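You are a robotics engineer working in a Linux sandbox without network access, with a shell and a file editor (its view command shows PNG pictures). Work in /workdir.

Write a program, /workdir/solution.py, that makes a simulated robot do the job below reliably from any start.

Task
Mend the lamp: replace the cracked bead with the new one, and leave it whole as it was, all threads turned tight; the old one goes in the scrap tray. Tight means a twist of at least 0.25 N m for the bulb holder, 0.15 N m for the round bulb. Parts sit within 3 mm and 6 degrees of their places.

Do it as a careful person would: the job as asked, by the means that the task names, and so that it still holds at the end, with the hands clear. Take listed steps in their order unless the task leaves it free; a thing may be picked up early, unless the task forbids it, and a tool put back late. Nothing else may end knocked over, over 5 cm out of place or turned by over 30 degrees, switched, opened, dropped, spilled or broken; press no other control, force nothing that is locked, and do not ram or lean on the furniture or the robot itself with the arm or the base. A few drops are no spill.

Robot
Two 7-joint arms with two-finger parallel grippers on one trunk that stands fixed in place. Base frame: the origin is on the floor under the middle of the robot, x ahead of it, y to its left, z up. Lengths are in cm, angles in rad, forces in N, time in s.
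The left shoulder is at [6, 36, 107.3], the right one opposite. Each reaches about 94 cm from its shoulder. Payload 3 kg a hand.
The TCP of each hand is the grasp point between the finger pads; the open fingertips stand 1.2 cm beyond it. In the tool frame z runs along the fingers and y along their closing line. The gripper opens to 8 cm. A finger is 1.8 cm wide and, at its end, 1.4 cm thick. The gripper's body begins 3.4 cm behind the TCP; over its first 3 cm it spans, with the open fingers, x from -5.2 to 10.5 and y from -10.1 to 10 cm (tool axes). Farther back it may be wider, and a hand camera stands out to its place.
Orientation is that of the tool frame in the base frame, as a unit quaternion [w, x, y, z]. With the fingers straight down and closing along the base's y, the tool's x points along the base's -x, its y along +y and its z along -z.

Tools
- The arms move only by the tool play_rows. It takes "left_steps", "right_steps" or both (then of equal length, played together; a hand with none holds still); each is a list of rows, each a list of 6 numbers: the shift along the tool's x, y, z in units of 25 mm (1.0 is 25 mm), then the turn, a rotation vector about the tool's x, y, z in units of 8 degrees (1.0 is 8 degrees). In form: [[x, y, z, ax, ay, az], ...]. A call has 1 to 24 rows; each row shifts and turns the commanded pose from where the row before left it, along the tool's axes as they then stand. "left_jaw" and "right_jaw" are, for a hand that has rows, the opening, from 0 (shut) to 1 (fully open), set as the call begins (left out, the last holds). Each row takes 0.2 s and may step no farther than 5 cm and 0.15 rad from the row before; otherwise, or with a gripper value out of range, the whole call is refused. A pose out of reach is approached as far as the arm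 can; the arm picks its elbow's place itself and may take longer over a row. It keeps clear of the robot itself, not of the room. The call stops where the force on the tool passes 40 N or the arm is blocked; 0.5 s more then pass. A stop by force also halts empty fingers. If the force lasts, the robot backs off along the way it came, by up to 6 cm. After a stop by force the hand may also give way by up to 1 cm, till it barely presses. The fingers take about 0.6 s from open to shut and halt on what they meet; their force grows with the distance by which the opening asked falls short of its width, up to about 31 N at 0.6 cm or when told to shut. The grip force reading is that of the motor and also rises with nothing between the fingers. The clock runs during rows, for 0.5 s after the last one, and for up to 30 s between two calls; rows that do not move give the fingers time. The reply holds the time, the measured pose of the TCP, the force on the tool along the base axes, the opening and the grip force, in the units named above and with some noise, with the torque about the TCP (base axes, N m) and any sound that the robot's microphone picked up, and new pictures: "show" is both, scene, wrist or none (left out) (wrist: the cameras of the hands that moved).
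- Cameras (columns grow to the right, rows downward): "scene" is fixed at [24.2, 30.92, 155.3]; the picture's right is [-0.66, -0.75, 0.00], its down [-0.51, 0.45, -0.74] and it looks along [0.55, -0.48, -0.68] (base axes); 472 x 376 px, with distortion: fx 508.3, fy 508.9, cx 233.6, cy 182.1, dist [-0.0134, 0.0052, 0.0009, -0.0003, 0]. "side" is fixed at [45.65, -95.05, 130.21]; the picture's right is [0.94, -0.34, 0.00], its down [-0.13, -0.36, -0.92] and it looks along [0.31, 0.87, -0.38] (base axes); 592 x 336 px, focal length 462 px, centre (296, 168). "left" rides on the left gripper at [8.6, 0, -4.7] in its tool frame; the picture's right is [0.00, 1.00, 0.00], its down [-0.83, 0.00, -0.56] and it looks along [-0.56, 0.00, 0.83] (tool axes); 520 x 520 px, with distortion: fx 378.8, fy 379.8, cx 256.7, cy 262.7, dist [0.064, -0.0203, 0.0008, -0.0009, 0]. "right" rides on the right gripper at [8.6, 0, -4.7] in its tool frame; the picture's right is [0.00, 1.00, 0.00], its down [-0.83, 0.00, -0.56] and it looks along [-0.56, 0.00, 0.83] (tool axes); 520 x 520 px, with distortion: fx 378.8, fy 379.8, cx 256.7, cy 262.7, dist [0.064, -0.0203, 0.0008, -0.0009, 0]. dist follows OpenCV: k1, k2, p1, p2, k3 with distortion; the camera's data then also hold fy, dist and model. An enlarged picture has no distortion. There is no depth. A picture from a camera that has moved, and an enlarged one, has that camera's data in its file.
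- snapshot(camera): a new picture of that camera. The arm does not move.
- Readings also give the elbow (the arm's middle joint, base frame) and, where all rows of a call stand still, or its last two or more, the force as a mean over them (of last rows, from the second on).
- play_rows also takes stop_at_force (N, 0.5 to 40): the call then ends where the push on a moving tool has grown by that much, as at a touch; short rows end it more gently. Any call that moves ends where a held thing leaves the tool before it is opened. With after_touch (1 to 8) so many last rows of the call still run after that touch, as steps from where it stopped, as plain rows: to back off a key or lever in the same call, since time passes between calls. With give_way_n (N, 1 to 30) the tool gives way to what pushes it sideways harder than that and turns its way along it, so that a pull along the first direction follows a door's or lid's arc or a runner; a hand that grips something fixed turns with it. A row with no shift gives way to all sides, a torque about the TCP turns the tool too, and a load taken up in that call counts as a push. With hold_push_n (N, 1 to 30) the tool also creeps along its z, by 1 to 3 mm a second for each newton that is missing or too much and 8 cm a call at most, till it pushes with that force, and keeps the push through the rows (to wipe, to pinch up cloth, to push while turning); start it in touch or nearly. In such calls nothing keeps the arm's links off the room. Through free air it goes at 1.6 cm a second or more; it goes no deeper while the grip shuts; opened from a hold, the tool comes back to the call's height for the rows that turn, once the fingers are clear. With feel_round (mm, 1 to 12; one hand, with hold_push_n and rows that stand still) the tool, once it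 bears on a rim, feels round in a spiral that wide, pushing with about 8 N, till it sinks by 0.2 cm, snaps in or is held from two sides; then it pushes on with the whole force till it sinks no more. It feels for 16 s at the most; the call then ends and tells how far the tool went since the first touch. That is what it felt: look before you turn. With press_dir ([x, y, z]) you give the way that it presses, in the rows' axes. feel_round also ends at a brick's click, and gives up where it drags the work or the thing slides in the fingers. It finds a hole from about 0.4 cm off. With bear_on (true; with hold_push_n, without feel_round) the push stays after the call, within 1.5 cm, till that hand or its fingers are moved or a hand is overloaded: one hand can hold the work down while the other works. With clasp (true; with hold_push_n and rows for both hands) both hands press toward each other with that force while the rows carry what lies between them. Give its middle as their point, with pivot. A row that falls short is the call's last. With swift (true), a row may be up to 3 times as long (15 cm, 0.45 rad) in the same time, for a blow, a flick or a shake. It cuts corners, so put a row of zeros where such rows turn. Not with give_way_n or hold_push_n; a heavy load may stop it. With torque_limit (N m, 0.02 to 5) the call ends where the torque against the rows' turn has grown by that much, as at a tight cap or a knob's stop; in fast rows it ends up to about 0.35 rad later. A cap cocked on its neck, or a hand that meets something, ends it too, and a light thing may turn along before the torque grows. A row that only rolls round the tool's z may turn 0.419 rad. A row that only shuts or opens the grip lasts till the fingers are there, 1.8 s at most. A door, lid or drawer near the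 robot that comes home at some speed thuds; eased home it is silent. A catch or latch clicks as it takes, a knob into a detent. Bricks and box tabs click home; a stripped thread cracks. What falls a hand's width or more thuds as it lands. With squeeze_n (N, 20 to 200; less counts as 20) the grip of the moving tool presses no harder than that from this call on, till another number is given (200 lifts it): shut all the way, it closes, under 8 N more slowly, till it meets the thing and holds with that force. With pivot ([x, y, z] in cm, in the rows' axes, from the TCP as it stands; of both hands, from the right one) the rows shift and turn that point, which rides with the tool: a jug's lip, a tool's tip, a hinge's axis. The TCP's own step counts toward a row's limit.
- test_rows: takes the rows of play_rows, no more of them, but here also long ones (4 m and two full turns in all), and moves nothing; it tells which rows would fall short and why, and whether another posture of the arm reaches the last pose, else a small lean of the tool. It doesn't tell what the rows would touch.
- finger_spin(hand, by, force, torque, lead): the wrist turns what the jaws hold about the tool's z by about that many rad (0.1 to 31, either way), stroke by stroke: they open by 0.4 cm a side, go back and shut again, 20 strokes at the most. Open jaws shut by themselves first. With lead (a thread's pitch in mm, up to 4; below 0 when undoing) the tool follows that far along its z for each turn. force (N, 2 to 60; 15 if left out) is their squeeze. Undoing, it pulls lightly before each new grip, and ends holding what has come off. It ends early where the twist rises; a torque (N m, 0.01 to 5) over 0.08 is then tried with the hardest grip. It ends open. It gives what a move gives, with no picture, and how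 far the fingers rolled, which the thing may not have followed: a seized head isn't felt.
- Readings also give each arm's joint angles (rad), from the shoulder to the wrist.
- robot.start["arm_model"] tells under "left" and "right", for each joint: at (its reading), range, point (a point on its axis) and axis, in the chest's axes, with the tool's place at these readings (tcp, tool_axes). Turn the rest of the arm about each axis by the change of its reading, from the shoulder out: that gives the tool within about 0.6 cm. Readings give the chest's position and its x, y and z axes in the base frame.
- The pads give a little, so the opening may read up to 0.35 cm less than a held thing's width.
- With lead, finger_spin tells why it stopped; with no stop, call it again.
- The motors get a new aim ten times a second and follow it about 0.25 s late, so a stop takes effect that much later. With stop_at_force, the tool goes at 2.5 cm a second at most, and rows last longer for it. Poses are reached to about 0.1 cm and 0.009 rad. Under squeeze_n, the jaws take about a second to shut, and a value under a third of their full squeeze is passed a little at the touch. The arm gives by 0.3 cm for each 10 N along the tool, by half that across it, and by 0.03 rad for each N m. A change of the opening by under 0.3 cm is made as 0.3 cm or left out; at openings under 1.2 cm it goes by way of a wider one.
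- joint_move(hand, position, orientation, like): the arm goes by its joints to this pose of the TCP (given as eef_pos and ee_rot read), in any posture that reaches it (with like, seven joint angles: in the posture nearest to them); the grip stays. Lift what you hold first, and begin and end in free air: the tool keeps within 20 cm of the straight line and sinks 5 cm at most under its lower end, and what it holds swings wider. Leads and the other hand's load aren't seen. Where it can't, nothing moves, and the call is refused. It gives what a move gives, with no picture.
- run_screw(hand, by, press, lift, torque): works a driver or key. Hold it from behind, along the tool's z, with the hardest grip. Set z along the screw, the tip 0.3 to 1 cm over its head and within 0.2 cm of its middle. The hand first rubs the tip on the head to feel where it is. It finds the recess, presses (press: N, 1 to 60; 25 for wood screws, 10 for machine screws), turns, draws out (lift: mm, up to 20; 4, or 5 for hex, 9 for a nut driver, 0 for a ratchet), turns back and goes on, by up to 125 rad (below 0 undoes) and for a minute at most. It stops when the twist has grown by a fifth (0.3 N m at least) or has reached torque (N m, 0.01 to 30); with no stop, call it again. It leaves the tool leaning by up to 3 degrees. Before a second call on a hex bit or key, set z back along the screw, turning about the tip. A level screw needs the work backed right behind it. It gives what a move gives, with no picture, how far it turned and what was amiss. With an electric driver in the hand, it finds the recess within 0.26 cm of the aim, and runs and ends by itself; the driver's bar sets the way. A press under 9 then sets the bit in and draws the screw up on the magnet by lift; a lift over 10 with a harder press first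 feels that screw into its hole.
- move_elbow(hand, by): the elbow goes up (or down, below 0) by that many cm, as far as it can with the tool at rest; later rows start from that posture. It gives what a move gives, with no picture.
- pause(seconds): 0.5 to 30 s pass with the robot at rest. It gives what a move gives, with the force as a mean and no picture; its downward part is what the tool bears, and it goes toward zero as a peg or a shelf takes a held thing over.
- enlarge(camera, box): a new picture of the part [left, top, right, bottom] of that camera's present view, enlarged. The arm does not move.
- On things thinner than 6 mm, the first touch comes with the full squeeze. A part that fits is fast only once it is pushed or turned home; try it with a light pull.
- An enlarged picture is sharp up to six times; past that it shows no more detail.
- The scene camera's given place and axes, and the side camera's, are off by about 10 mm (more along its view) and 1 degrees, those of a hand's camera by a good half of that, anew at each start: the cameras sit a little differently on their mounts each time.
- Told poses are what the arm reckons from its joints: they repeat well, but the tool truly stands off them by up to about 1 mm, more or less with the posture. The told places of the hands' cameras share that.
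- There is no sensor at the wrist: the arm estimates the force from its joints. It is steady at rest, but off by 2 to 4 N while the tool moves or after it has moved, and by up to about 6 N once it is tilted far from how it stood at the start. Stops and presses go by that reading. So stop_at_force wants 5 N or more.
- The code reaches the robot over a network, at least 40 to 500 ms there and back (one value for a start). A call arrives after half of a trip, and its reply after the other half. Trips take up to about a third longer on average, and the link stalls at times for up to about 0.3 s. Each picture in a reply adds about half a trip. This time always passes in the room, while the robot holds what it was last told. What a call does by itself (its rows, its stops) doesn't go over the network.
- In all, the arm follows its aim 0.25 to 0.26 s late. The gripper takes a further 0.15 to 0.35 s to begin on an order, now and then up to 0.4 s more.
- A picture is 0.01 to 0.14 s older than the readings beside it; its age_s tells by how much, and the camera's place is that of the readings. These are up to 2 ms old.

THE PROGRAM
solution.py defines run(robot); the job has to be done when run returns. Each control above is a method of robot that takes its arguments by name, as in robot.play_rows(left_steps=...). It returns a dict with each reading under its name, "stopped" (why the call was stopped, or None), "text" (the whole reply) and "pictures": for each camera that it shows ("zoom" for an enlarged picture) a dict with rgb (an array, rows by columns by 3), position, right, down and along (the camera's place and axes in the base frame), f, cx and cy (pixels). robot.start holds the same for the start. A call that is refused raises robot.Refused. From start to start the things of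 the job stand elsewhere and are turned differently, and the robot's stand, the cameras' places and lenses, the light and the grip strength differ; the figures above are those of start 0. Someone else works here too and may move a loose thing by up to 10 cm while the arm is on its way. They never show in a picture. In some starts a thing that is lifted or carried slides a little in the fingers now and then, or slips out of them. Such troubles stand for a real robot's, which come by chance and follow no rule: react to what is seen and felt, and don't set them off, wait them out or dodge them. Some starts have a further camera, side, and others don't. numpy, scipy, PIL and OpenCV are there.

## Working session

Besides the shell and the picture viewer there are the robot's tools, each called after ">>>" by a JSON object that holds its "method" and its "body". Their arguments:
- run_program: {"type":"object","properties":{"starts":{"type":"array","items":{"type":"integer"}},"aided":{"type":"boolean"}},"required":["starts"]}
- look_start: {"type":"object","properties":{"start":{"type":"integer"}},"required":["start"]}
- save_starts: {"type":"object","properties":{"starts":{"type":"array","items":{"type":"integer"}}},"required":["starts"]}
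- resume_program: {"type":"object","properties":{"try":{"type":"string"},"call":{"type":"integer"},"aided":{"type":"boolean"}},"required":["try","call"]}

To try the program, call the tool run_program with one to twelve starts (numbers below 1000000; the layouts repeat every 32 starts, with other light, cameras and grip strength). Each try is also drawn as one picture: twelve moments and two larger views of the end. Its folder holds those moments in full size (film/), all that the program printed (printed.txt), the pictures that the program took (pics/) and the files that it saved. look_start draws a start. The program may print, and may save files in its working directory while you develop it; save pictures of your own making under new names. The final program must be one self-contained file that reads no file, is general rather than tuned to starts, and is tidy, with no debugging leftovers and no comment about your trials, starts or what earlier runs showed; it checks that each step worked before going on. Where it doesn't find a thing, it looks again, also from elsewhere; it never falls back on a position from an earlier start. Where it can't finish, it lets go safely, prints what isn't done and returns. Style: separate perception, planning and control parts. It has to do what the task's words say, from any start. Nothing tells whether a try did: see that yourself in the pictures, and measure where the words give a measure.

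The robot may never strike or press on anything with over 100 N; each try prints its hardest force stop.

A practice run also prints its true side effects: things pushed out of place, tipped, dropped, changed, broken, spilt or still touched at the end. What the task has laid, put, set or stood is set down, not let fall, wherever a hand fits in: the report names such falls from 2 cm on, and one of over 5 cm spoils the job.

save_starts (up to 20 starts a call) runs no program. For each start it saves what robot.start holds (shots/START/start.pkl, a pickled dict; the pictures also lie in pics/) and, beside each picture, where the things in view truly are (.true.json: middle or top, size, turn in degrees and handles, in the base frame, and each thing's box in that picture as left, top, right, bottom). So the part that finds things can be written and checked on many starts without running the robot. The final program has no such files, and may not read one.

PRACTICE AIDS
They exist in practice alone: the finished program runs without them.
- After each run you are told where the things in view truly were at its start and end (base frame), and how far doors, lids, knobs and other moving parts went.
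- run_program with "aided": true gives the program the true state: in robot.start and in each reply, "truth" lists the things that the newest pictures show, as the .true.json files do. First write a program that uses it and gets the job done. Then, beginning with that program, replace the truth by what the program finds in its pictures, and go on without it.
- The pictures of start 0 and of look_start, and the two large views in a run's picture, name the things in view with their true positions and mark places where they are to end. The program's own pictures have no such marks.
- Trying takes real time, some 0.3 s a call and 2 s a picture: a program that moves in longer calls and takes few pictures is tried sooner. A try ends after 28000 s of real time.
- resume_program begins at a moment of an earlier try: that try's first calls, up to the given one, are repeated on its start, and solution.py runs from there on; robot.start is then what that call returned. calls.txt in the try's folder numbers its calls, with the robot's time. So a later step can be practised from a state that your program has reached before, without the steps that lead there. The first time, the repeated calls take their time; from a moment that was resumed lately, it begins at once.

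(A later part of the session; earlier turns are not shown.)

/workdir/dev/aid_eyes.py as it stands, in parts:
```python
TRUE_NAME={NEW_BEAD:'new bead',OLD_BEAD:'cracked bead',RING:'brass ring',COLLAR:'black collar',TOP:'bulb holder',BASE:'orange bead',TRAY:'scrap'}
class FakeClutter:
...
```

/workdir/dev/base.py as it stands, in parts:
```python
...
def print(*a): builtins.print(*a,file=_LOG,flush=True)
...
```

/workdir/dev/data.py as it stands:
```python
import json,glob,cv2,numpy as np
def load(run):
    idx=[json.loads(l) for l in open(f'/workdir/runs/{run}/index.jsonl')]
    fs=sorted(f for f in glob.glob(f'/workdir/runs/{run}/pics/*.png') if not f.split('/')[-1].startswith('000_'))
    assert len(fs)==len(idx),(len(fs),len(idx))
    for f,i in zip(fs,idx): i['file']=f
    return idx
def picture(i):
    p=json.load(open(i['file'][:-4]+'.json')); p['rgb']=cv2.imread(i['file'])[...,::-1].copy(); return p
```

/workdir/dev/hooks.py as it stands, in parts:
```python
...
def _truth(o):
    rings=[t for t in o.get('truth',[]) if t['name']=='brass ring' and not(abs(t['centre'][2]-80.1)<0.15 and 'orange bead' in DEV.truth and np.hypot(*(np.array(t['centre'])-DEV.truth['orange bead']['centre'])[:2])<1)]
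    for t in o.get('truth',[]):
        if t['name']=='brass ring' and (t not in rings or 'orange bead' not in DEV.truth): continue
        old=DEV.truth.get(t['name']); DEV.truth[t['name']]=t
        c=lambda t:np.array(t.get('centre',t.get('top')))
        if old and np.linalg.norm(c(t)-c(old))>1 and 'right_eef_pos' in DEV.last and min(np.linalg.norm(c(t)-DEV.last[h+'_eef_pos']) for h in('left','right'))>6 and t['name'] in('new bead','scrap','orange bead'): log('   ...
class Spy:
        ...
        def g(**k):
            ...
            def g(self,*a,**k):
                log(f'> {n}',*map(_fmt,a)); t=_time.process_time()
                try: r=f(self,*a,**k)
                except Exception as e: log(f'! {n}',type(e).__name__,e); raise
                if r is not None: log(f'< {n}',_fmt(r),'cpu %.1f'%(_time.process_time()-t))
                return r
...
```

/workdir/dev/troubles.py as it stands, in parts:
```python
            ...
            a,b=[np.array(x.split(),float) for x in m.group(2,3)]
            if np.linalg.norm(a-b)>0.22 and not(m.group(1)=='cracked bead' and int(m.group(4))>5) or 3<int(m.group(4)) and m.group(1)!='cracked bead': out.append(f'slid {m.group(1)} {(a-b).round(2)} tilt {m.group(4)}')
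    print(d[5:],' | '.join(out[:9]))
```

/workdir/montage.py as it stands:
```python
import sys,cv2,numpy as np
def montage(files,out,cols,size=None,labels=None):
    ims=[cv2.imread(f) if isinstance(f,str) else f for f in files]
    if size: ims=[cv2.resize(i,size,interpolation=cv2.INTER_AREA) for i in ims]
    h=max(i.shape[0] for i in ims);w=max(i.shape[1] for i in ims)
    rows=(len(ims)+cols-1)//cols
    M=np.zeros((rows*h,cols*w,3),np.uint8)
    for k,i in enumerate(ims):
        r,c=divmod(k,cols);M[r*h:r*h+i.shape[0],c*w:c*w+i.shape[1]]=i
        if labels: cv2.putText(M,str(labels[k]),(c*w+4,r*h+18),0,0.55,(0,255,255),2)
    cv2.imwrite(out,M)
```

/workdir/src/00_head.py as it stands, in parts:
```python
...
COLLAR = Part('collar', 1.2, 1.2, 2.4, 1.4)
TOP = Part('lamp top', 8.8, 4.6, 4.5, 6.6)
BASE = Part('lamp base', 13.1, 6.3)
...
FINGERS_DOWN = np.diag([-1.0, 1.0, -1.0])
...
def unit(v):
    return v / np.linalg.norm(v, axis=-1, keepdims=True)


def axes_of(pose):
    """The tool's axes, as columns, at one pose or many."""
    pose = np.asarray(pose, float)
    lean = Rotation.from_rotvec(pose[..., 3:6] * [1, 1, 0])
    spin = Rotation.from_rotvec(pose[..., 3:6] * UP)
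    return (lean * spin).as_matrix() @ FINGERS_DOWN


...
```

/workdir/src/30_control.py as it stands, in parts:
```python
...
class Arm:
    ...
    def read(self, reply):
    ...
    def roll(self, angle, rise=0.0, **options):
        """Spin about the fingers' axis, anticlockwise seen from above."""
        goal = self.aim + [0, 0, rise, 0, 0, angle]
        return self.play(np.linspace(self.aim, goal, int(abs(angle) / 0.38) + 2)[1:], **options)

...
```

View /workdir/view/m.png

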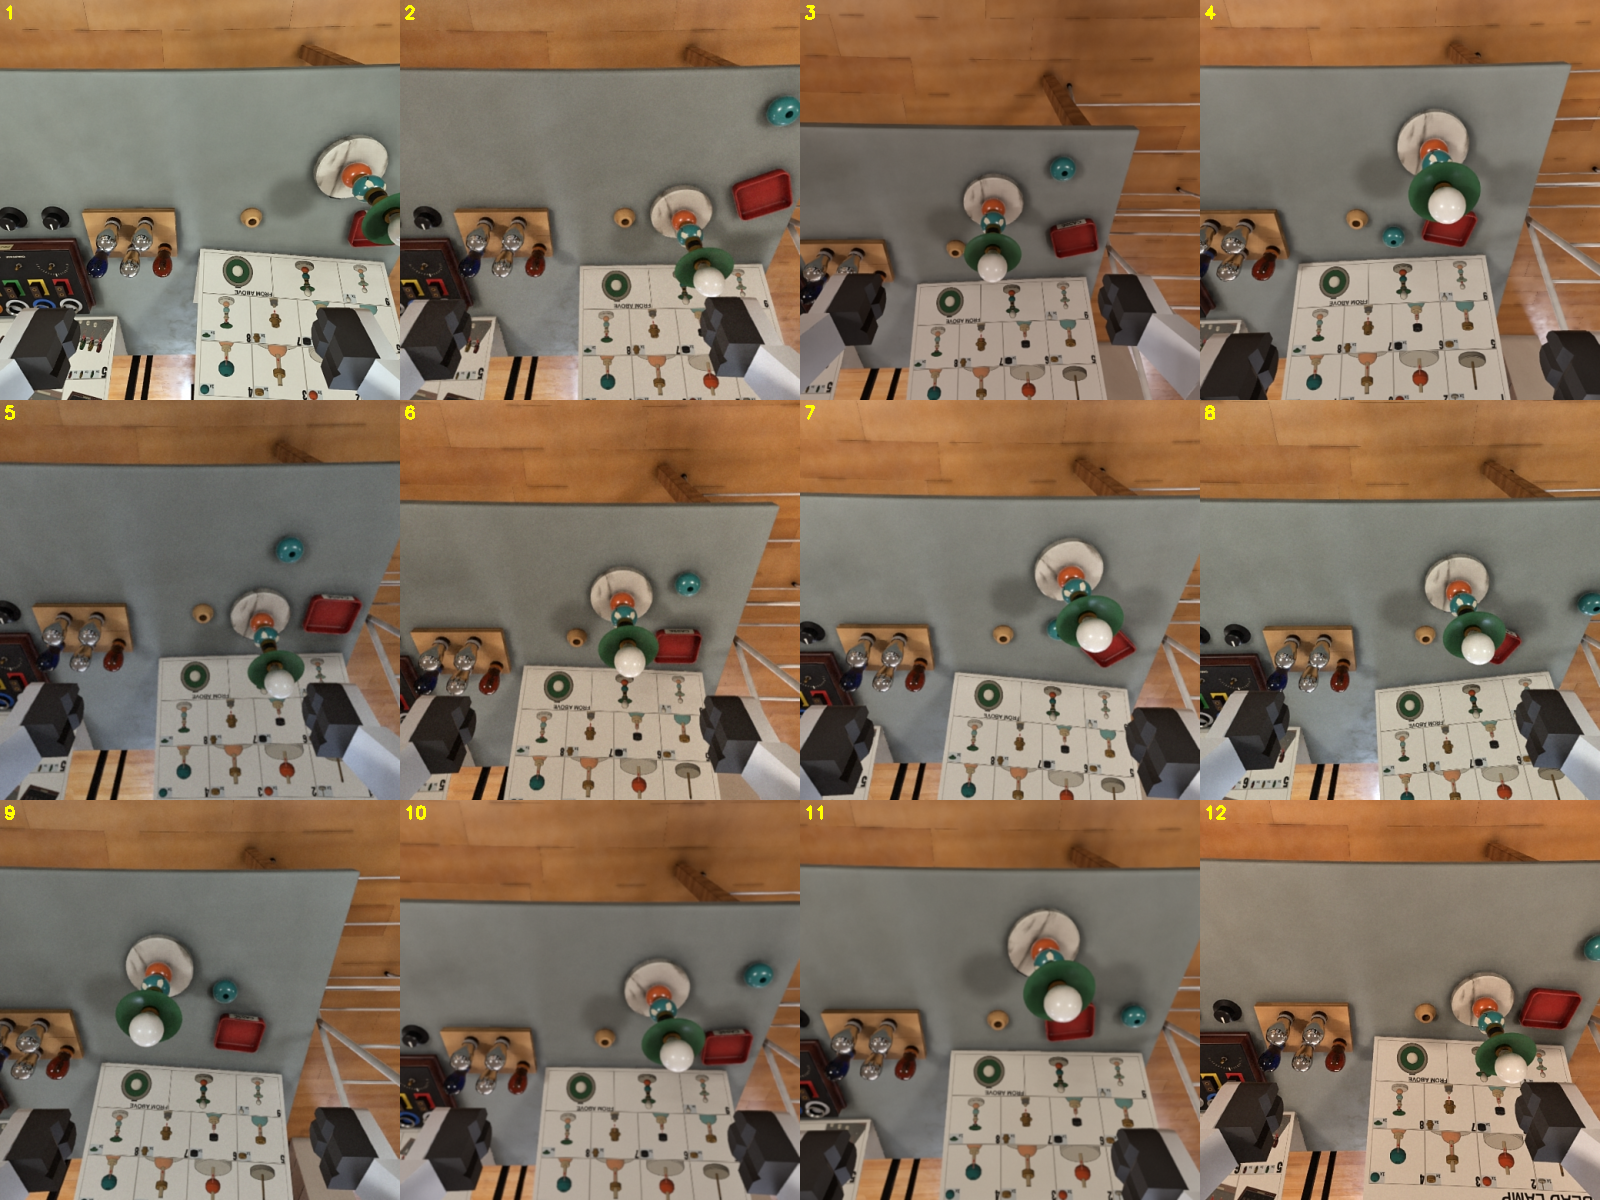

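```bash
cd /workdir && python - <<'E'
import sys; sys.path.insert(0,'dev')
from data import *
np.set_printoptions(precision=2,suppress=True,linewidth=200)
for s in range(1,13):
    d=load(f'020_start{s}')
    out=[]
    for i in d[:40:4]:
        if i['cam']=='scene': continue
        p=picture(i); rgb=p['rgb'].astype(np.float32)/255
        hsv=cv2.cvtColor(rgb,cv2.COLOR_RGB2HSV)
        m=(hsv[...,1]<0.2)&(hsv[...,2]>0.2); m[380:]=0
        out.append(np.median(rgb[m],0))
    p=picture(d[0]); out=np.array(out)
    print(s,p['f'],p['fy'],p['cx'],p['cy'],p['dist'][:2],'G',out[:,1],'R/G',np.median(out[:,0]/out[:,1]).round(2),'B/G',np.median(out[:,2]/out[:,1]).round(2))
    r=d[0]['read']
from scipy.spatial.transform import Rotation as R
for s in (1,2,3,4):
    d=load(f'020_start{s}'); i=d[3]; p=picture(i); r=i['read']
    A=R.from_quat(np.roll(r['right_ee_rot'],-1)).as_matrix()
    print(A.T@(np.array(p['position'])-r['right_eef_pos']),A.T@p['along'],A.T@p['right'], r['right_eef_pos'], r['right_ee_rot'])
E
```

```text
1 378.8 379.8 256.7 262.7 [0.064, -0.0203] G [0.56 0.48 0.48 0.47 0.5 ] R/G 0.96 B/G 0.92
2 378.8 379.8 256.7 262.7 [0.064, -0.0203] G [0.47 0.44 0.51 0.44 0.43 0.48 0.39 0.41 0.42 0.38] R/G 1.03 B/G 0.91
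3 378.8 379.8 256.7 262.7 [0.064, -0.0203] G [0.39 0.38 0.42] R/G 1.06 B/G 0.93
4 378.8 379.8 256.7 262.7 [0.064, -0.0203] G [0.47 0.49 0.53 0.46 0.48 0.37 0.45 0.46 0.49 0.42] R/G 1.02 B/G 0.93
5 378.8 379.8 256.7 262.7 [0.064, -0.0203] G [0.41 0.44 0.52 0.47 0.43 0.46 0.4  0.4 ] R/G 0.98 B/G 0.97
6 378.8 379.8 256.7 262.7 [0.064, -0.0203] G [0.45 0.43 0.4  0.39 0.42 0.36 0.37 0.4  0.42 0.4 ] R/G 1.04 B/G 0.89
7 378.8 379.8 256.7 262.7 [0.064, -0.0203] G [0.49 0.44 0.43 0.42 0.45 0.48 0.49 0.35 0.47 0.45] R/G 1.01 B/G 0.93
8 378.8 379.8 256.7 262.7 [0.064, -0.0203] G [0.5  0.5  0.53 0.49 0.49 0.42 0.39 0.48 0.48] R/G 0.99 B/G 0.93
9 378.8 379.8 256.7 262.7 [0.064, -0.0203] G [0.44 0.47 0.45 0.45 0.46 0.41] R/G 0.98 B/G 0.96
10 378.8 379.8 256.7 262.7 [0.064, -0.0203] G [0.43 0.47 0.47 0.45 0.49 0.45 0.36 0.46 0.43 0.47] R/G 1.02 B/G 0.94
11 378.8 379.8 256.7 262.7 [0.064, -0.0203] G [0.44 0.44 0.44 0.41 0.45 0.42] R/G 1.02 B/G 0.92
12 378.8 379.8 256.7 262.7 [0.064, -0.0203] G [0.49 0.47 0.45 0.48 0.52 0.48 0.48 0.51 0.47 0.45] R/G 1.09 B/G 0.88
[ 8.67 -0.07 -4.78] [-0.56  0.    0.83] [ 0.  1. -0.] [68.51, 3.55, 99.93] [0.001, 0.315, 0.949, -0.001]
[ 8.68 -0.02 -4.75] [-0.56  0.    0.83] [0. 1. 0.] [78.39, -6.8, 99.94] [0.0, 0.397, 0.918, -0.001]
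[ 8.54  0.   -4.73] [-0.56 -0.    0.83] [0. 1. 0.] [76.55, -24.38, 99.99] [-0.001, 0.495, 0.869, -0.001]
[ 8.5  -0.01 -4.74] [-0.56 -0.    0.83] [0. 1. 0.] [63.91, -18.46, 99.96] [0.001, 0.437, 0.9, 0.0]
```

```bash
cd /workdir && mkdir -p old && cp -r src old/src_ctx3 && cat > dev/p0.py <<'E'
# offline prototype of the outline fit
import sys; sys.path.insert(0,'/workdir/dev'); sys.path.insert(0,'/workdir')
exec(open('/workdir/src/00_head.py').read())
from data import *
np.set_printoptions(precision=2,suppress=True,linewidth=200)
def frame_of(pose): return axes_of(pose)@FINGERS_DOWN
def revolved(*profile):
    a=np.linspace(0,2*np.pi,48,endpoint=False)
    return np.array([(r*np.cos(t),r*np.sin(t),z) for r,z in profile for t in a])
def spheroid(r,c,z,span=1.45):
    return revolved(*[(r*np.cos(t),z+c*np.sin(t)) for t in np.linspace(-span,span,23)])
def ramp(v,a,b): return np.clip((v-a)/(b-a),0,1)
HUES=dict(green=(105,160,.25),teal=(165,200,.28),orange=(6,24,.55),red=(-18,9,.45),brass=(24,58,.42))
def sample(im,px,fill=0):
    sh=px.shape[:-1]; p=px.reshape(-1,sh[-1] if len(sh)>1 else 1,2).astype(np.float32)
    o=cv2.remap(im,p,None,cv2.INTER_LINEAR,borderMode=cv2.BORDER_CONSTANT,borderValue=fill)
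    return o.reshape(*sh,*im.shape[2:])
class View:
    def __init__(s,p,width,mount=None,grey=None):
        s.f=p['f']; s.c=np.array([p['cx'],p['cy']])
        K=np.array([[p['f'],0,p['cx']],[0,p['fy'],p['cy']],[0,0,1]]); K2=K.copy(); K2[1,1]=s.f
        mx,_=cv2.initUndistortRectifyMap(K,np.array(p['dist']),None,K2,p['rgb'].shape[1::-1],cv2.CV_32FC2)
        rgb=cv2.remap(p['rgb'].astype(np.float32)/255,mx,None,cv2.INTER_LINEAR,borderMode=cv2.BORDER_REPLICATE)
        s.valid=((mx>2)&(mx<np.array(rgb.shape[1::-1])-3)).all(-1)
        hsv=cv2.cvtColor(rgb,cv2.COLOR_RGB2HSV)
        m=(hsv[...,1]<0.2)&(hsv[...,2]>0.2); m[380:]=0
        s.grey=np.median(rgb[m],0) if grey is None else grey
        s.raw=rgb; s.rgb=rgb/s.grey
        s.hsv=cv2.cvtColor(cv2.GaussianBlur(s.rgb,(0,0),0.8),cv2.COLOR_RGB2HSV)
        s.told=np.array(p['position']); A=np.array([p['right'],p['down'],p['along']]).T
        s.told_axes=Rotation.from_matrix(A).as_matrix()
        s.mount=np.zeros(6) if mount is None else mount; s.masks={}
        s.width=width
    def local(s,P,mount=None):
        m=s.mount if mount is None else mount
        return ((P-s.told)@s.told_axes-m[:3])@Rotation.from_rotvec(m[3:]).as_matrix()
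    def project(s,P):
        q=s.local(P); return s.c+s.f*q[...,:2]/np.maximum(q[...,2:],1.0)
    def mask(s,c):
        if c not in s.masks:
            h,sa,v=np.moveaxis(s.hsv,-1,0)
            if c=='pale': m=ramp(v,1.0,1.25)*ramp(sa,.35,.25)
            elif c=='black': m=ramp(v,.55,.4)*ramp(sa,.6,.45)
            else:
                a,b,least=HUES[c]; off=np.abs((h-(a+b)/2+180)%360-180)
                m=ramp(off,(b-a)/2+3,(b-a)/2-1)*ramp(sa,least-.1,least+.05)*ramp(v,.08,.16)
            s.masks[c]=m.astype(np.float32)
        return s.masks[c]
def outline(view,P,spacing=5):
    px=view.project(P); hull=cv2.convexHull(px.astype(np.float32),returnPoints=False)[:,0]
    loop=np.r_[hull,hull[0]]; al=np.r_[0,np.cumsum(np.linalg.norm(np.diff(px[loop],axis=0),axis=1))]
    at=np.linspace(0,al[-1],int(np.clip(al[-1]/spacing,24,140)),endpoint=False)
    rim=np.stack([np.interp(at,al,P[loop,k]) for k in range(3)],1); pix=view.project(rim)
    t=np.roll(pix,-1,0)-np.roll(pix,1,0)
    return rim,pix,unit(t[:,::-1]*[1,-1]+1e-9)
def find_edges(view,colour,pix,nor,reach):
    steps=np.arange(-reach-4,reach+5.)
    lines=pix[:,None]+steps[:,None]*nor[:,None]; side=nor[:,None,::-1]*[1,-1]
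    rgb=np.mean([sample(view.rgb,lines+k*side) for k in(-1.5,0,1.5)],0)
    mem=sample(view.mask(colour),lines)
    con=np.linalg.norm(np.gradient(rgb,axis=1),axis=2)
    peak=(con[:,4:-4]>=con[:,3:-5])&(con[:,4:-4]>=con[:,5:-3])
    inside=np.maximum(mem[:,:-8],mem[:,2:-6]); outside=(mem[:,6:-2]+mem[:,8:])/2
    score=peak*np.sqrt(np.minimum(con[:,4:-4],.25)/.25)*inside*(1-.85*outside)
    k=np.argmax(score*np.exp(-.5*(steps[4:-4]/reach)**2),1); r=np.arange(len(k))
    a,b,c=(con[r,k+4+j] for j in(-1,0,1))
    off=steps[k+4]+np.clip(.5*(a-c)/np.minimum(a-2*b+c,-1e-6),-.5,.5)
    return off,score[r,k]
def measure(view,pieces,pose,others,reach):
    """pieces: (colour, pts) in the part's frame; others: clouds in base frame"""
    F=frame_of(pose); items=[(p@F.T+pose[:3],c,k) for k,(c,p) in enumerate(pieces)]+[(p,None,-1) for p in others]
    items.sort(key=lambda i:np.linalg.norm(i[0].mean(0)-view.told))
    free=view.valid.astype(np.uint8); free[395:]=0; out=[]
    for P,c,k in items:
        rim,pix,nor=outline(view,P)
        if c:
            seen=(sample(free,pix+3*nor)>0)&(sample(free,pix-3*nor)>0)
            if seen.any():
                rim_,pix_,nor_=rim[seen],pix[seen],nor[seen]
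                off,sc=find_edges(view,c,pix_,nor_,reach); e=pix_+off[:,None]*nor_
                n=unit(np.c_[nor_,-((e-view.c)*nor_).sum(1)/view.f])
                out.append(dict(k=k,pts=(rim_-pose[:3])@F,n=n,sc=sc,e=e,pix=pix_,off=off,ok=sc>.15))
        cv2.fillConvexPoly(free,np.clip(pix,-2000,2000).round().astype(np.int32),0)
    return out
def draw(view,ms,crop=None):
    im=cv2.resize((view.raw[...,::-1]*255).astype(np.uint8),None,fx=2,fy=2,interpolation=cv2.INTER_CUBIC)
    for m in ms:
        for p,e,ok in zip(m['pix'],m['e'],m['ok']):
            cv2.circle(im,tuple(int(x) for x in (p*2+.5)*8),10,(0,255,255) if ok else (0,0,255),-1,cv2.LINE_AA,3)
            if ok: cv2.line(im,tuple(int(x) for x in(p*2+.5)*8),tuple(int(x) for x in(e*2+.5)*8),(255,0,255),1,cv2.LINE_AA,3)
    return im
def fit(views,pieces,pose,spread,others=(),mount_spread=None,reaches=(30,12,5,3)):
    prior=pose.copy(); mount=views[0].mount.copy(); m0=mount.copy()
    sp=np.r_[spread,np.zeros(6) if mount_spread is None else mount_spread]; fr=sp>0; x=np.r_[pose,mount]; x0=x.copy()
    for reach in reaches:
        for v in views: v.mount=x[6:]
        ms=[measure(v,pieces,x[:6],others,reach) for v in views]
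        dat=[(v,np.vstack([m['pts'][m['ok']] for m in M]),np.vstack([m['n'][m['ok']] for m in M])) for v,M in zip(views,ms) if M]
        def res(u):
            y=x0.copy(); y[fr]+=u*sp[fr]; F=frame_of(y[:6]); r=[]
            for v,p,n in dat:
                q=v.local(p@F.T+y[:3],y[6:]); r.append((unit(q)*n).sum(1)*v.f)
            r=np.concatenate(r); s=reach/5
            return np.r_[np.sign(r)*np.sqrt(np.log1p((r/s)**2))*.5,u]
        u=least_squares(res,(x-x0)[fr]/sp[fr],max_nfev=15).x; x=x0.copy(); x[fr]+=u*sp[fr]
    for v in views: v.mount=x[6:]
    ms=[measure(v,pieces,x[:6],others,3) for v in views]
    return x[:6],ms
BEAD=spheroid(2.3,1.76,1.7,1.3)
up=lambda p,z:p+[0,0,z]
SH={'base':[('pale',revolved((6,0),(6,2.0),(5.8,2.2))),('orange',up(BEAD,2.2))],
    'top':[('green',revolved((1.5,1.7),(3.2,2.6),(4.55,4.1))),('pale',spheroid(2.25,2.25,6.55,1.57))]}
def tpos(i,n):
    t=i['truth'][n]; return np.array([*t['centre'][:2],t['foot_top_z'][0],0,0,0.])
if __name__=='__main__':
  from montage import montage
  for s in map(int,sys.argv[1:]):
    d=load(f'020_start{s}'); C=[i for i in d if i['label'] in('calib','overview')]
    V=[View(picture(i),8) for i in C]
    L=tpos(C[-1],'orange bead')-[0,0,2.2,0,0,0]
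    pieces=SH['base']+[('teal',up(BEAD,6.6))]+[(c,up(p,12.2)) for c,p in SH['top']]
    pose,ms=fit(V,pieces,L+[.3,-.3,.3,0,0,0],[2,2,2,0,0,0],mount_spread=[.6,.6,.8,.012,.012,.012],reaches=(40,30,20,12,5,3))
    print(s,(pose-L)[:3],'mount',V[0].mount[:3],np.degrees(V[0].mount[3:]),'rms',[round(float(np.median(np.abs(np.concatenate([m['off'][m['ok']] for m in M])))),2) for M in ms])
    montage([draw(v,M)[:800,120:920] for v,M in zip(V,ms)][3:],'/workdir/view/m.png',3,size=(640,640))
E
time python dev/p0.py 1 2 3 5 6 7 8 9 10 11 12 4
```

```text
1 [-0.03  0.01 -0.06] mount [ 0.08 -0.03 -0.11] [ 0.46 -0.13  0.1 ] rms [1.62, 0.73, 0.49, 0.68, 0.28, 0.36, 0.61, 0.43, 1.1]
2 [-0.14  0.14 -0.15] mount [ 0.42  0.15 -0.19] [0.35 0.01 0.46] rms [1.04, 0.6, 0.44, 0.34, 0.33, 0.56, 0.37, 0.33, 0.56]
3 [ 0.16 -0.04  0.03] mount [ 0.11  0.76 -0.99] [-0.01  0.35 -0.23] rms [0.79, 0.57, 0.48, 0.53, 0.45, 0.39, 0.31, 0.31, 0.5]
5 [ 0.13 -0.05 -0.05] mount [ 0.22  0.47 -0.68] [-0.24 -0.28  0.13] rms [0.66, 0.58, 0.46, 0.27, 0.36, 0.44, 0.43, 0.35, 0.45]
6 [ 0.11  0.04 -0.02] mount [ 0.25  0.27 -0.54] [ 0.66  0.28 -0.13] rms [0.66, 0.5, 0.4, 0.52, 0.37, 0.51, 0.4, 0.4, 0.49]
7 [-0.17 -0.07 -0.15] mount [-0.09  0.18  0.77] [-0.02 -0.09 -0.23] rms [0.86, 0.78, 0.4, 0.21, 0.41, 0.59, 0.35, 0.29, 0.47]
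8 [ 0.08 -0.13 -0.02] mount [-0.22  0.49 -0.35] [0.49 0.2  0.37] rms [0.75, 0.57, 0.52, 0.29, 0.32, 0.48, 0.32, 0.4, 0.71]
9 [0.03 0.03 0.03] mount [ 0.09  0.   -0.11] [0.46 0.41 0.08] rms [0.69, 0.61, 0.35, 0.35, 0.75, 0.61, 0.25, 0.29, 0.78]
10 [-0.09  0.   -0.09] mount [-0.36 -0.08  0.11] [ 0.4  -0.34 -0.29] rms [0.68, 0.62, 0.34, 0.3, 0.48, 0.45, 0.24, 0.22, 0.52]
11 [0.   0.08 0.04] mount [ 0.31 -0.32  0.65] [ 0.25  0.62 -0.06] rms [0.4, 0.57, 0.41, 0.24, 0.45, 0.66, 0.52, 0.23, 0.6]
12 [-0.    0.12 -0.08] mount [-0.1   0.69  0.02] [0.12 0.21 0.06] rms [1.01, 0.7, 0.46, 0.36, 0.43, 0.57, 0.37, 0.62, 0.75]
4 [ 0.07 -0.11 -0.03] mount [-0.24 -0.35  1.02] [ 0.04 -0.34  0.62] rms [0.68, 0.86, 0.36, 0.24, 0.38, 0.46, 0.35, 0.25, 0.81]
real	0m8.481s
user	0m12.475s
sys	0m0.395s
```

View /workdir/view/m.png

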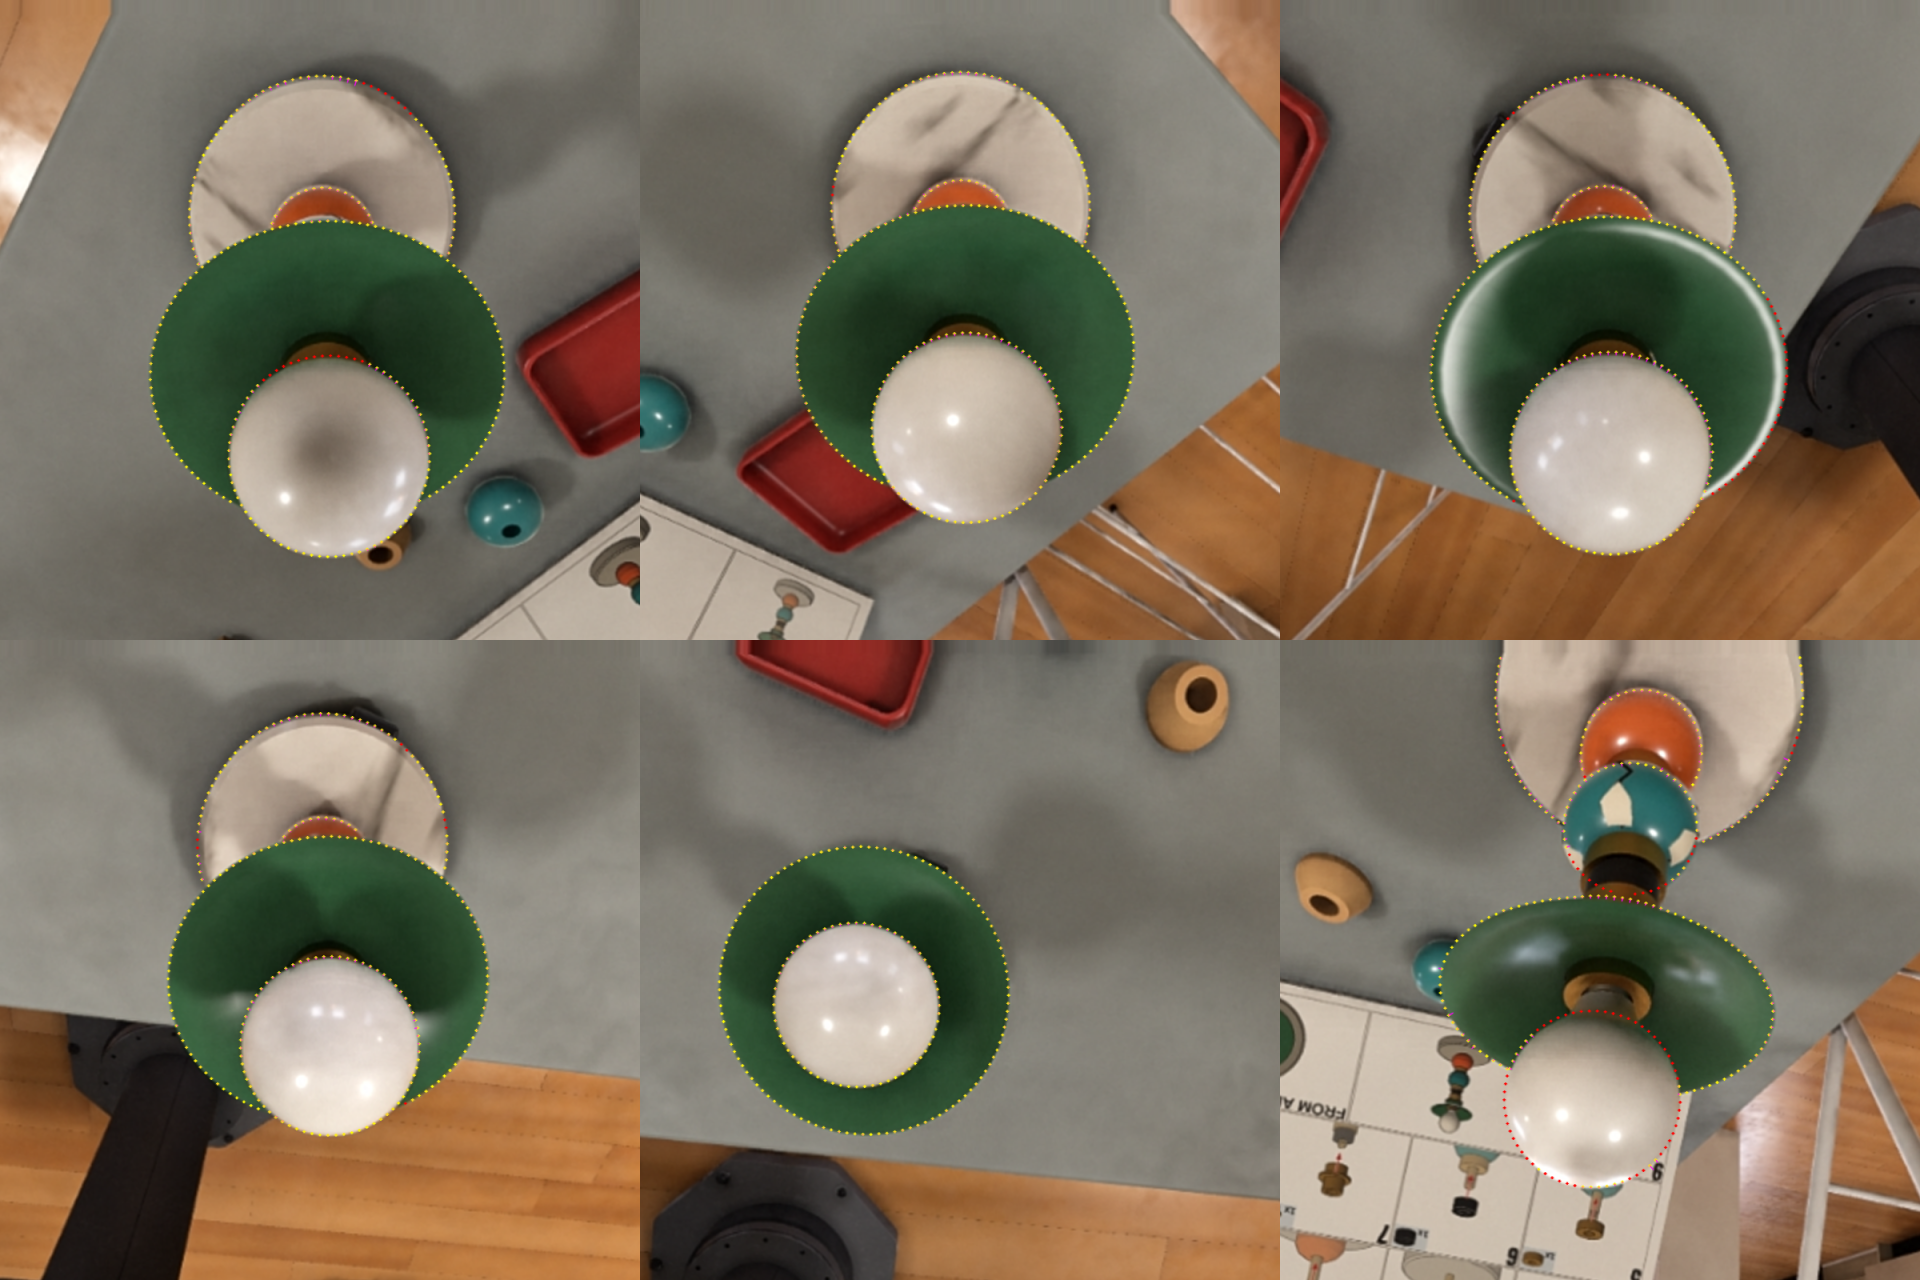

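```bash
cd /workdir && cat > dev/p1.py <<'E'
from p0 import *
import pickle
runs=['019_start0']+[f'020_start{s}' for s in range(1,13)]
def model(q):
    return [('pale',revolved((q[0],0),(q[0],q[1]),(q[0]-.2,q[1]+.2))),('orange',spheroid(q[2],q[3],q[4],1.3)),('teal',spheroid(q[2],q[3],q[5],1.3)),
            ('green',revolved((1.5,13.9),(3.2,14.8),(q[6],q[7]))),('pale',spheroid(q[8],q[9],q[10],1.57))]
q0=np.array([6,2.0,2.3,1.76,3.9,8.3,4.55,16.3,2.25,2.25,18.75]); q=q0.copy()
D=[]
for r in runs:
    d=load(r); C=[i for i in d if i['label'] in('calib',)]
    V=[View(picture(i),8) for i in C]; L=tpos(C[-1],'orange bead')-[0,0,2.2,0,0,0]
    pose,ms=fit(V,model(q),L,[2,2,2,0,0,0],mount_spread=[.6,.6,.8,.012,.012,.012],reaches=(40,30,20,12,5,3)); D.append([V,pose,L])
for it in range(3):
    # linearised joint step: derivative of the outline offsets by the dimensions
    N=len(q)+9*len(D); H=np.zeros((N,N)); g=np.zeros(N); st={}
    for j,(V,pose,L) in enumerate(D):
        for v in V:
            for m in measure(v,model(q),pose,(),3):
                n=m['n'][m['ok']]
                if not len(n): continue
                def res(x):
                    Q=v.local(model(q+x[:11])[m['k']][1]+pose[:3]+x[11:14],v.mount+x[14:]); return (n@unit(Q).T).max(1)*v.f
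                r=res(np.zeros(20)); J=np.stack([(res(np.eye(20)[k]*1e-4)-r)/1e-4 for k in range(20)],1); w=1/(1+(r/.7)**2)
                ix=np.r_[0:11,11+9*j:20+9*j]; H[np.ix_(ix,ix)]+=J.T@(J*w[:,None]); g[ix]+=J.T@(w*r); st.setdefault(m['k'],[]).append(r)
    H[4,4]+=1e7
    x=-np.linalg.solve(H+np.eye(N)*1,g); q+=x[:11]
    for j,e in enumerate(D):
        e[1][:3]+=x[11+9*j:14+9*j]; mm=e[0][0].mount+x[14+9*j:20+9*j]
        for v in e[0]: v.mount=mm
    print(q.round(3),{k:(np.median(np.concatenate(r)).round(2).item(),np.median(np.abs(np.concatenate(r))).round(2).item()) for k,r in st.items()})
for V,pose,L in D: print((pose-L)[:3],V[0].mount[:3],np.degrees(V[0].mount[3:]))
pickle.dump({r:(e[0][0].mount,e[1],e[0][0].grey) for r,e in zip(runs,D)},open('/workdir/dev/mounts.pkl','wb'))
E
cd dev && time python p1.py
```

```text
[ 6.    1.88  2.28  1.92  3.9   8.25  4.58 16.26  2.24  2.21 18.78] {4: (0.44, 0.5), 3: (-0.09, 0.24), 2: (0.08, 0.57), 1: (0.45, 0.73), 0: (0.28, 0.37)}
[ 5.99  1.82  2.26  2.01  3.9   8.2   4.58 16.22  2.23  2.21 18.75] {4: (0.08, 0.19), 3: (-0.02, 0.19), 2: (-0.01, 0.49), 1: (0.23, 0.42), 0: (0.08, 0.28)}
[ 5.99  1.78  2.26  2.06  3.9   8.16  4.58 16.18  2.23  2.21 18.7 ] {4: (0.02, 0.18), 3: (0.0, 0.18), 2: (-0.07, 0.53), 1: (0.12, 0.25), 0: (0.03, 0.27)}
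[ 0.01 -0.16  0.08] [ 0.73  0.37 -0.27] [ 0.32  0.09 -0.32]
[-0.03  0.02  0.03] [ 0.01 -0.06 -0.18] [ 0.4   0.18 -0.37]
[-0.15  0.14 -0.02] [ 0.42  0.17 -0.3 ] [0.37 0.03 0.35]
[ 0.15 -0.03  0.18] [ 0.11  0.79 -1.1 ] [-0.    0.34 -0.22]
[ 0.07 -0.11  0.06] [-0.22 -0.38  0.94] [-0.05 -0.4   0.63]
[ 0.13 -0.05  0.06] [ 0.19  0.46 -0.76] [-0.29 -0.17 -0.09]
[0.11 0.04 0.13] [ 0.3   0.3  -0.65] [0.64 0.14 0.02]
[-0.17 -0.07 -0.04] [-0.1   0.18  0.68] [-0.04 -0.03 -0.39]
[ 0.08 -0.13  0.08] [-0.29  0.47 -0.44] [ 0.42  0.49 -0.05]
[0.03 0.03 0.13] [ 0.07 -0.01 -0.17] [ 0.42  0.5  -0.03]
[-0.09  0.    0.04] [-0.4  -0.07  0.02] [ 0.4  -0.21 -0.47]
[0.01 0.08 0.15] [ 0.31 -0.33  0.57] [ 0.21  0.64 -0.13]
[-0.    0.12  0.02] [-0.12  0.67 -0.06] [ 0.07  0.32 -0.12]
real	2m7.185s
user	2m10.361s
sys	0m1.104s
```

```bash
cd /workdir && cat > dev/p2.py <<'E'
from p0 import *
import pickle, matplotlib; matplotlib.use('Agg'); import matplotlib.pyplot as plt
MT=pickle.load(open('/workdir/dev/mounts.pkl','rb'))
FOOT=('pale',revolved((5.99,0),(5.99,1.85),(5.8,2.1)))
B=spheroid(2.27,1.95,1.7,1.1)
ROD=lambda z:('brass',revolved((.5,z),(.5,12.95),(.38,13.1)))
RG=revolved((1.4,0),(1.4,1)); CL=revolved((1.2,0),(1.2,1.2))
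out={}
for r,(mount,pose,grey) in MT.items():
    d=load(r); seen=set()
    for i in d:
        if i['label'].startswith('held'): seen.add(i['label'][5:])
        if i['label']!='locate lamp base' or 'lamp top' not in seen or i['cam']!='right': continue
        v=View(picture(i),8,mount,grey); L=tpos(i,'orange bead')-[0,0,2.2,0,0,0]
        P=[('foot',FOOT),('orange',('orange',up(B,2.2))),('ring',('brass',up(RG,5.6)))]; z=6.6
        for nm,tn,c,sh,h in[('teal','cracked bead','teal',B,3.4),('teal','new bead','teal',B,3.4),('ring2','brass ring','brass',RG,1),('collar','black collar','black',CL,1.2)]:
            if tn in i['truth'] and np.linalg.norm(tpos(i,tn)[:3]-L[:3]-[0,0,z])<.3: P.append((nm,(c,up(sh,z)))); z+=h
        P.append(('rod',ROD(z)))
        ps,ms=fit([v],[p for _,p in P],L+np.r_[pose[:3]-tpos(d[5],'orange bead')[:3]+[0,0,2.2],0,0,0],[1,1,.01,0,0,0],reaches=(12,6,4))
        for m in measure(v,[p for _,p in P],ps,(),6):
            ok=m['sc']>.4; n=m['n'][ok]@(v.told_axes@Rotation.from_rotvec(mount[3:]).as_matrix()).T
            C=v.told+v.told_axes@mount[:3]; h=n@(C-ps[:3]); pts=P[m['k']][1][1]
            out.setdefault(P[m['k']][0],[]).append(np.c_[np.degrees(np.arcsin(n[:,2])),h-(n@pts.T).max(1)])
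fig,ax=plt.subplots(2,4,figsize=(16,8))
for a,(k,o) in zip(ax.ravel(),out.items()):
    o=np.vstack(o); a.plot(*o.T,'.',ms=2); a.set_title(k); a.set_ylim(-.3,.3); a.grid()
plt.tight_layout(); plt.savefig('/workdir/view/m.png',dpi=90)
E
cd dev && time python p2.py
```

```text
Traceback (most recent call last):
  File "/workdir/dev/p2.py", line 2, in <module>
    import pickle, matplotlib; matplotlib.use('Agg'); import matplotlib.pyplot as plt
    ^^^^^^^^^^^^^^^^^^^^^^^^^
ModuleNotFoundError: No module named 'matplotlib'

real	0m0.501s
user	0m0.532s
sys	0m0.078s
```

```bash
cd /workdir/dev && sed -i "s/^import pickle, matplotlib.*/import pickle/; /^fig,ax/,\$d" p2.py && cat >> p2.py <<'E'
for k,o in out.items():
    o=np.vstack(o); print(k,len(o),' '.join('%d:%.2f(%.2f)'%(a+5,np.median(e),np.median(np.abs(e-np.median(e)))) for a in range(-90,90,10) for e in [o[(o[:,0]>=a)&(o[:,0]<a+10),1]] if len(e)>25))
E
time python p2.py; cd ..; python - <<'E'
import sys; sys.path.insert(0,'dev')
from data import *
from montage import montage
d=load('020_start4')
z=lambda k,x,y,s:cv2.resize(cv2.imread(d[k]['file'])[y-s:y+s,x-s:x+s],(500,500),interpolation=cv2.INTER_CUBIC)
montage([z(25,267,295,85),z(21,267,340,100),z(22,267,290,110),z(33,267,300,70),z(27,260,410,110),z(31,262,260,200)],'view/m.png',3)
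E
```

```text
rod 1331 -35:0.00(0.01) -25:0.00(0.01) -15:-0.00(0.01) -5:-0.02(0.01) 5:-0.00(0.02) 15:-0.06(0.02) 25:-0.06(0.02) 35:-0.04(0.01) 45:-0.05(0.01)
collar 563 -25:0.01(0.01) -15:0.01(0.01) -5:-0.03(0.01) 5:-0.01(0.02) 15:-0.04(0.01) 25:-0.04(0.01) 35:-0.05(0.01)
ring2 1000 -35:0.03(0.01) -25:0.02(0.01) -15:-0.23(0.08) -5:-0.03(0.02) 5:-0.02(0.01) 15:-0.03(0.01) 25:-0.05(0.01) 35:-0.06(0.01)
teal 2410 -25:-0.02(0.04) -15:-0.00(0.01) -5:-0.00(0.02) 5:0.03(0.02) 15:0.01(0.04) 25:-0.04(0.02) 35:-0.10(0.04) 45:-0.09(0.01)
orange 1842 -25:0.00(0.01) -15:-0.01(0.01) -5:-0.01(0.04) 5:-0.04(0.02) 15:-0.04(0.01)
foot 6619 -5:-0.03(0.02) 5:-0.00(0.01) 15:-0.02(0.01) 25:-0.03(0.02) 35:-0.04(0.02)
ring 239 -15:-0.28(0.03) -5:-0.00(0.02) 5:-0.01(0.02) 15:-0.03(0.02) 25:-0.05(0.01)
real	0m3.880s
user	0m4.024s
sys	0m0.176s
```

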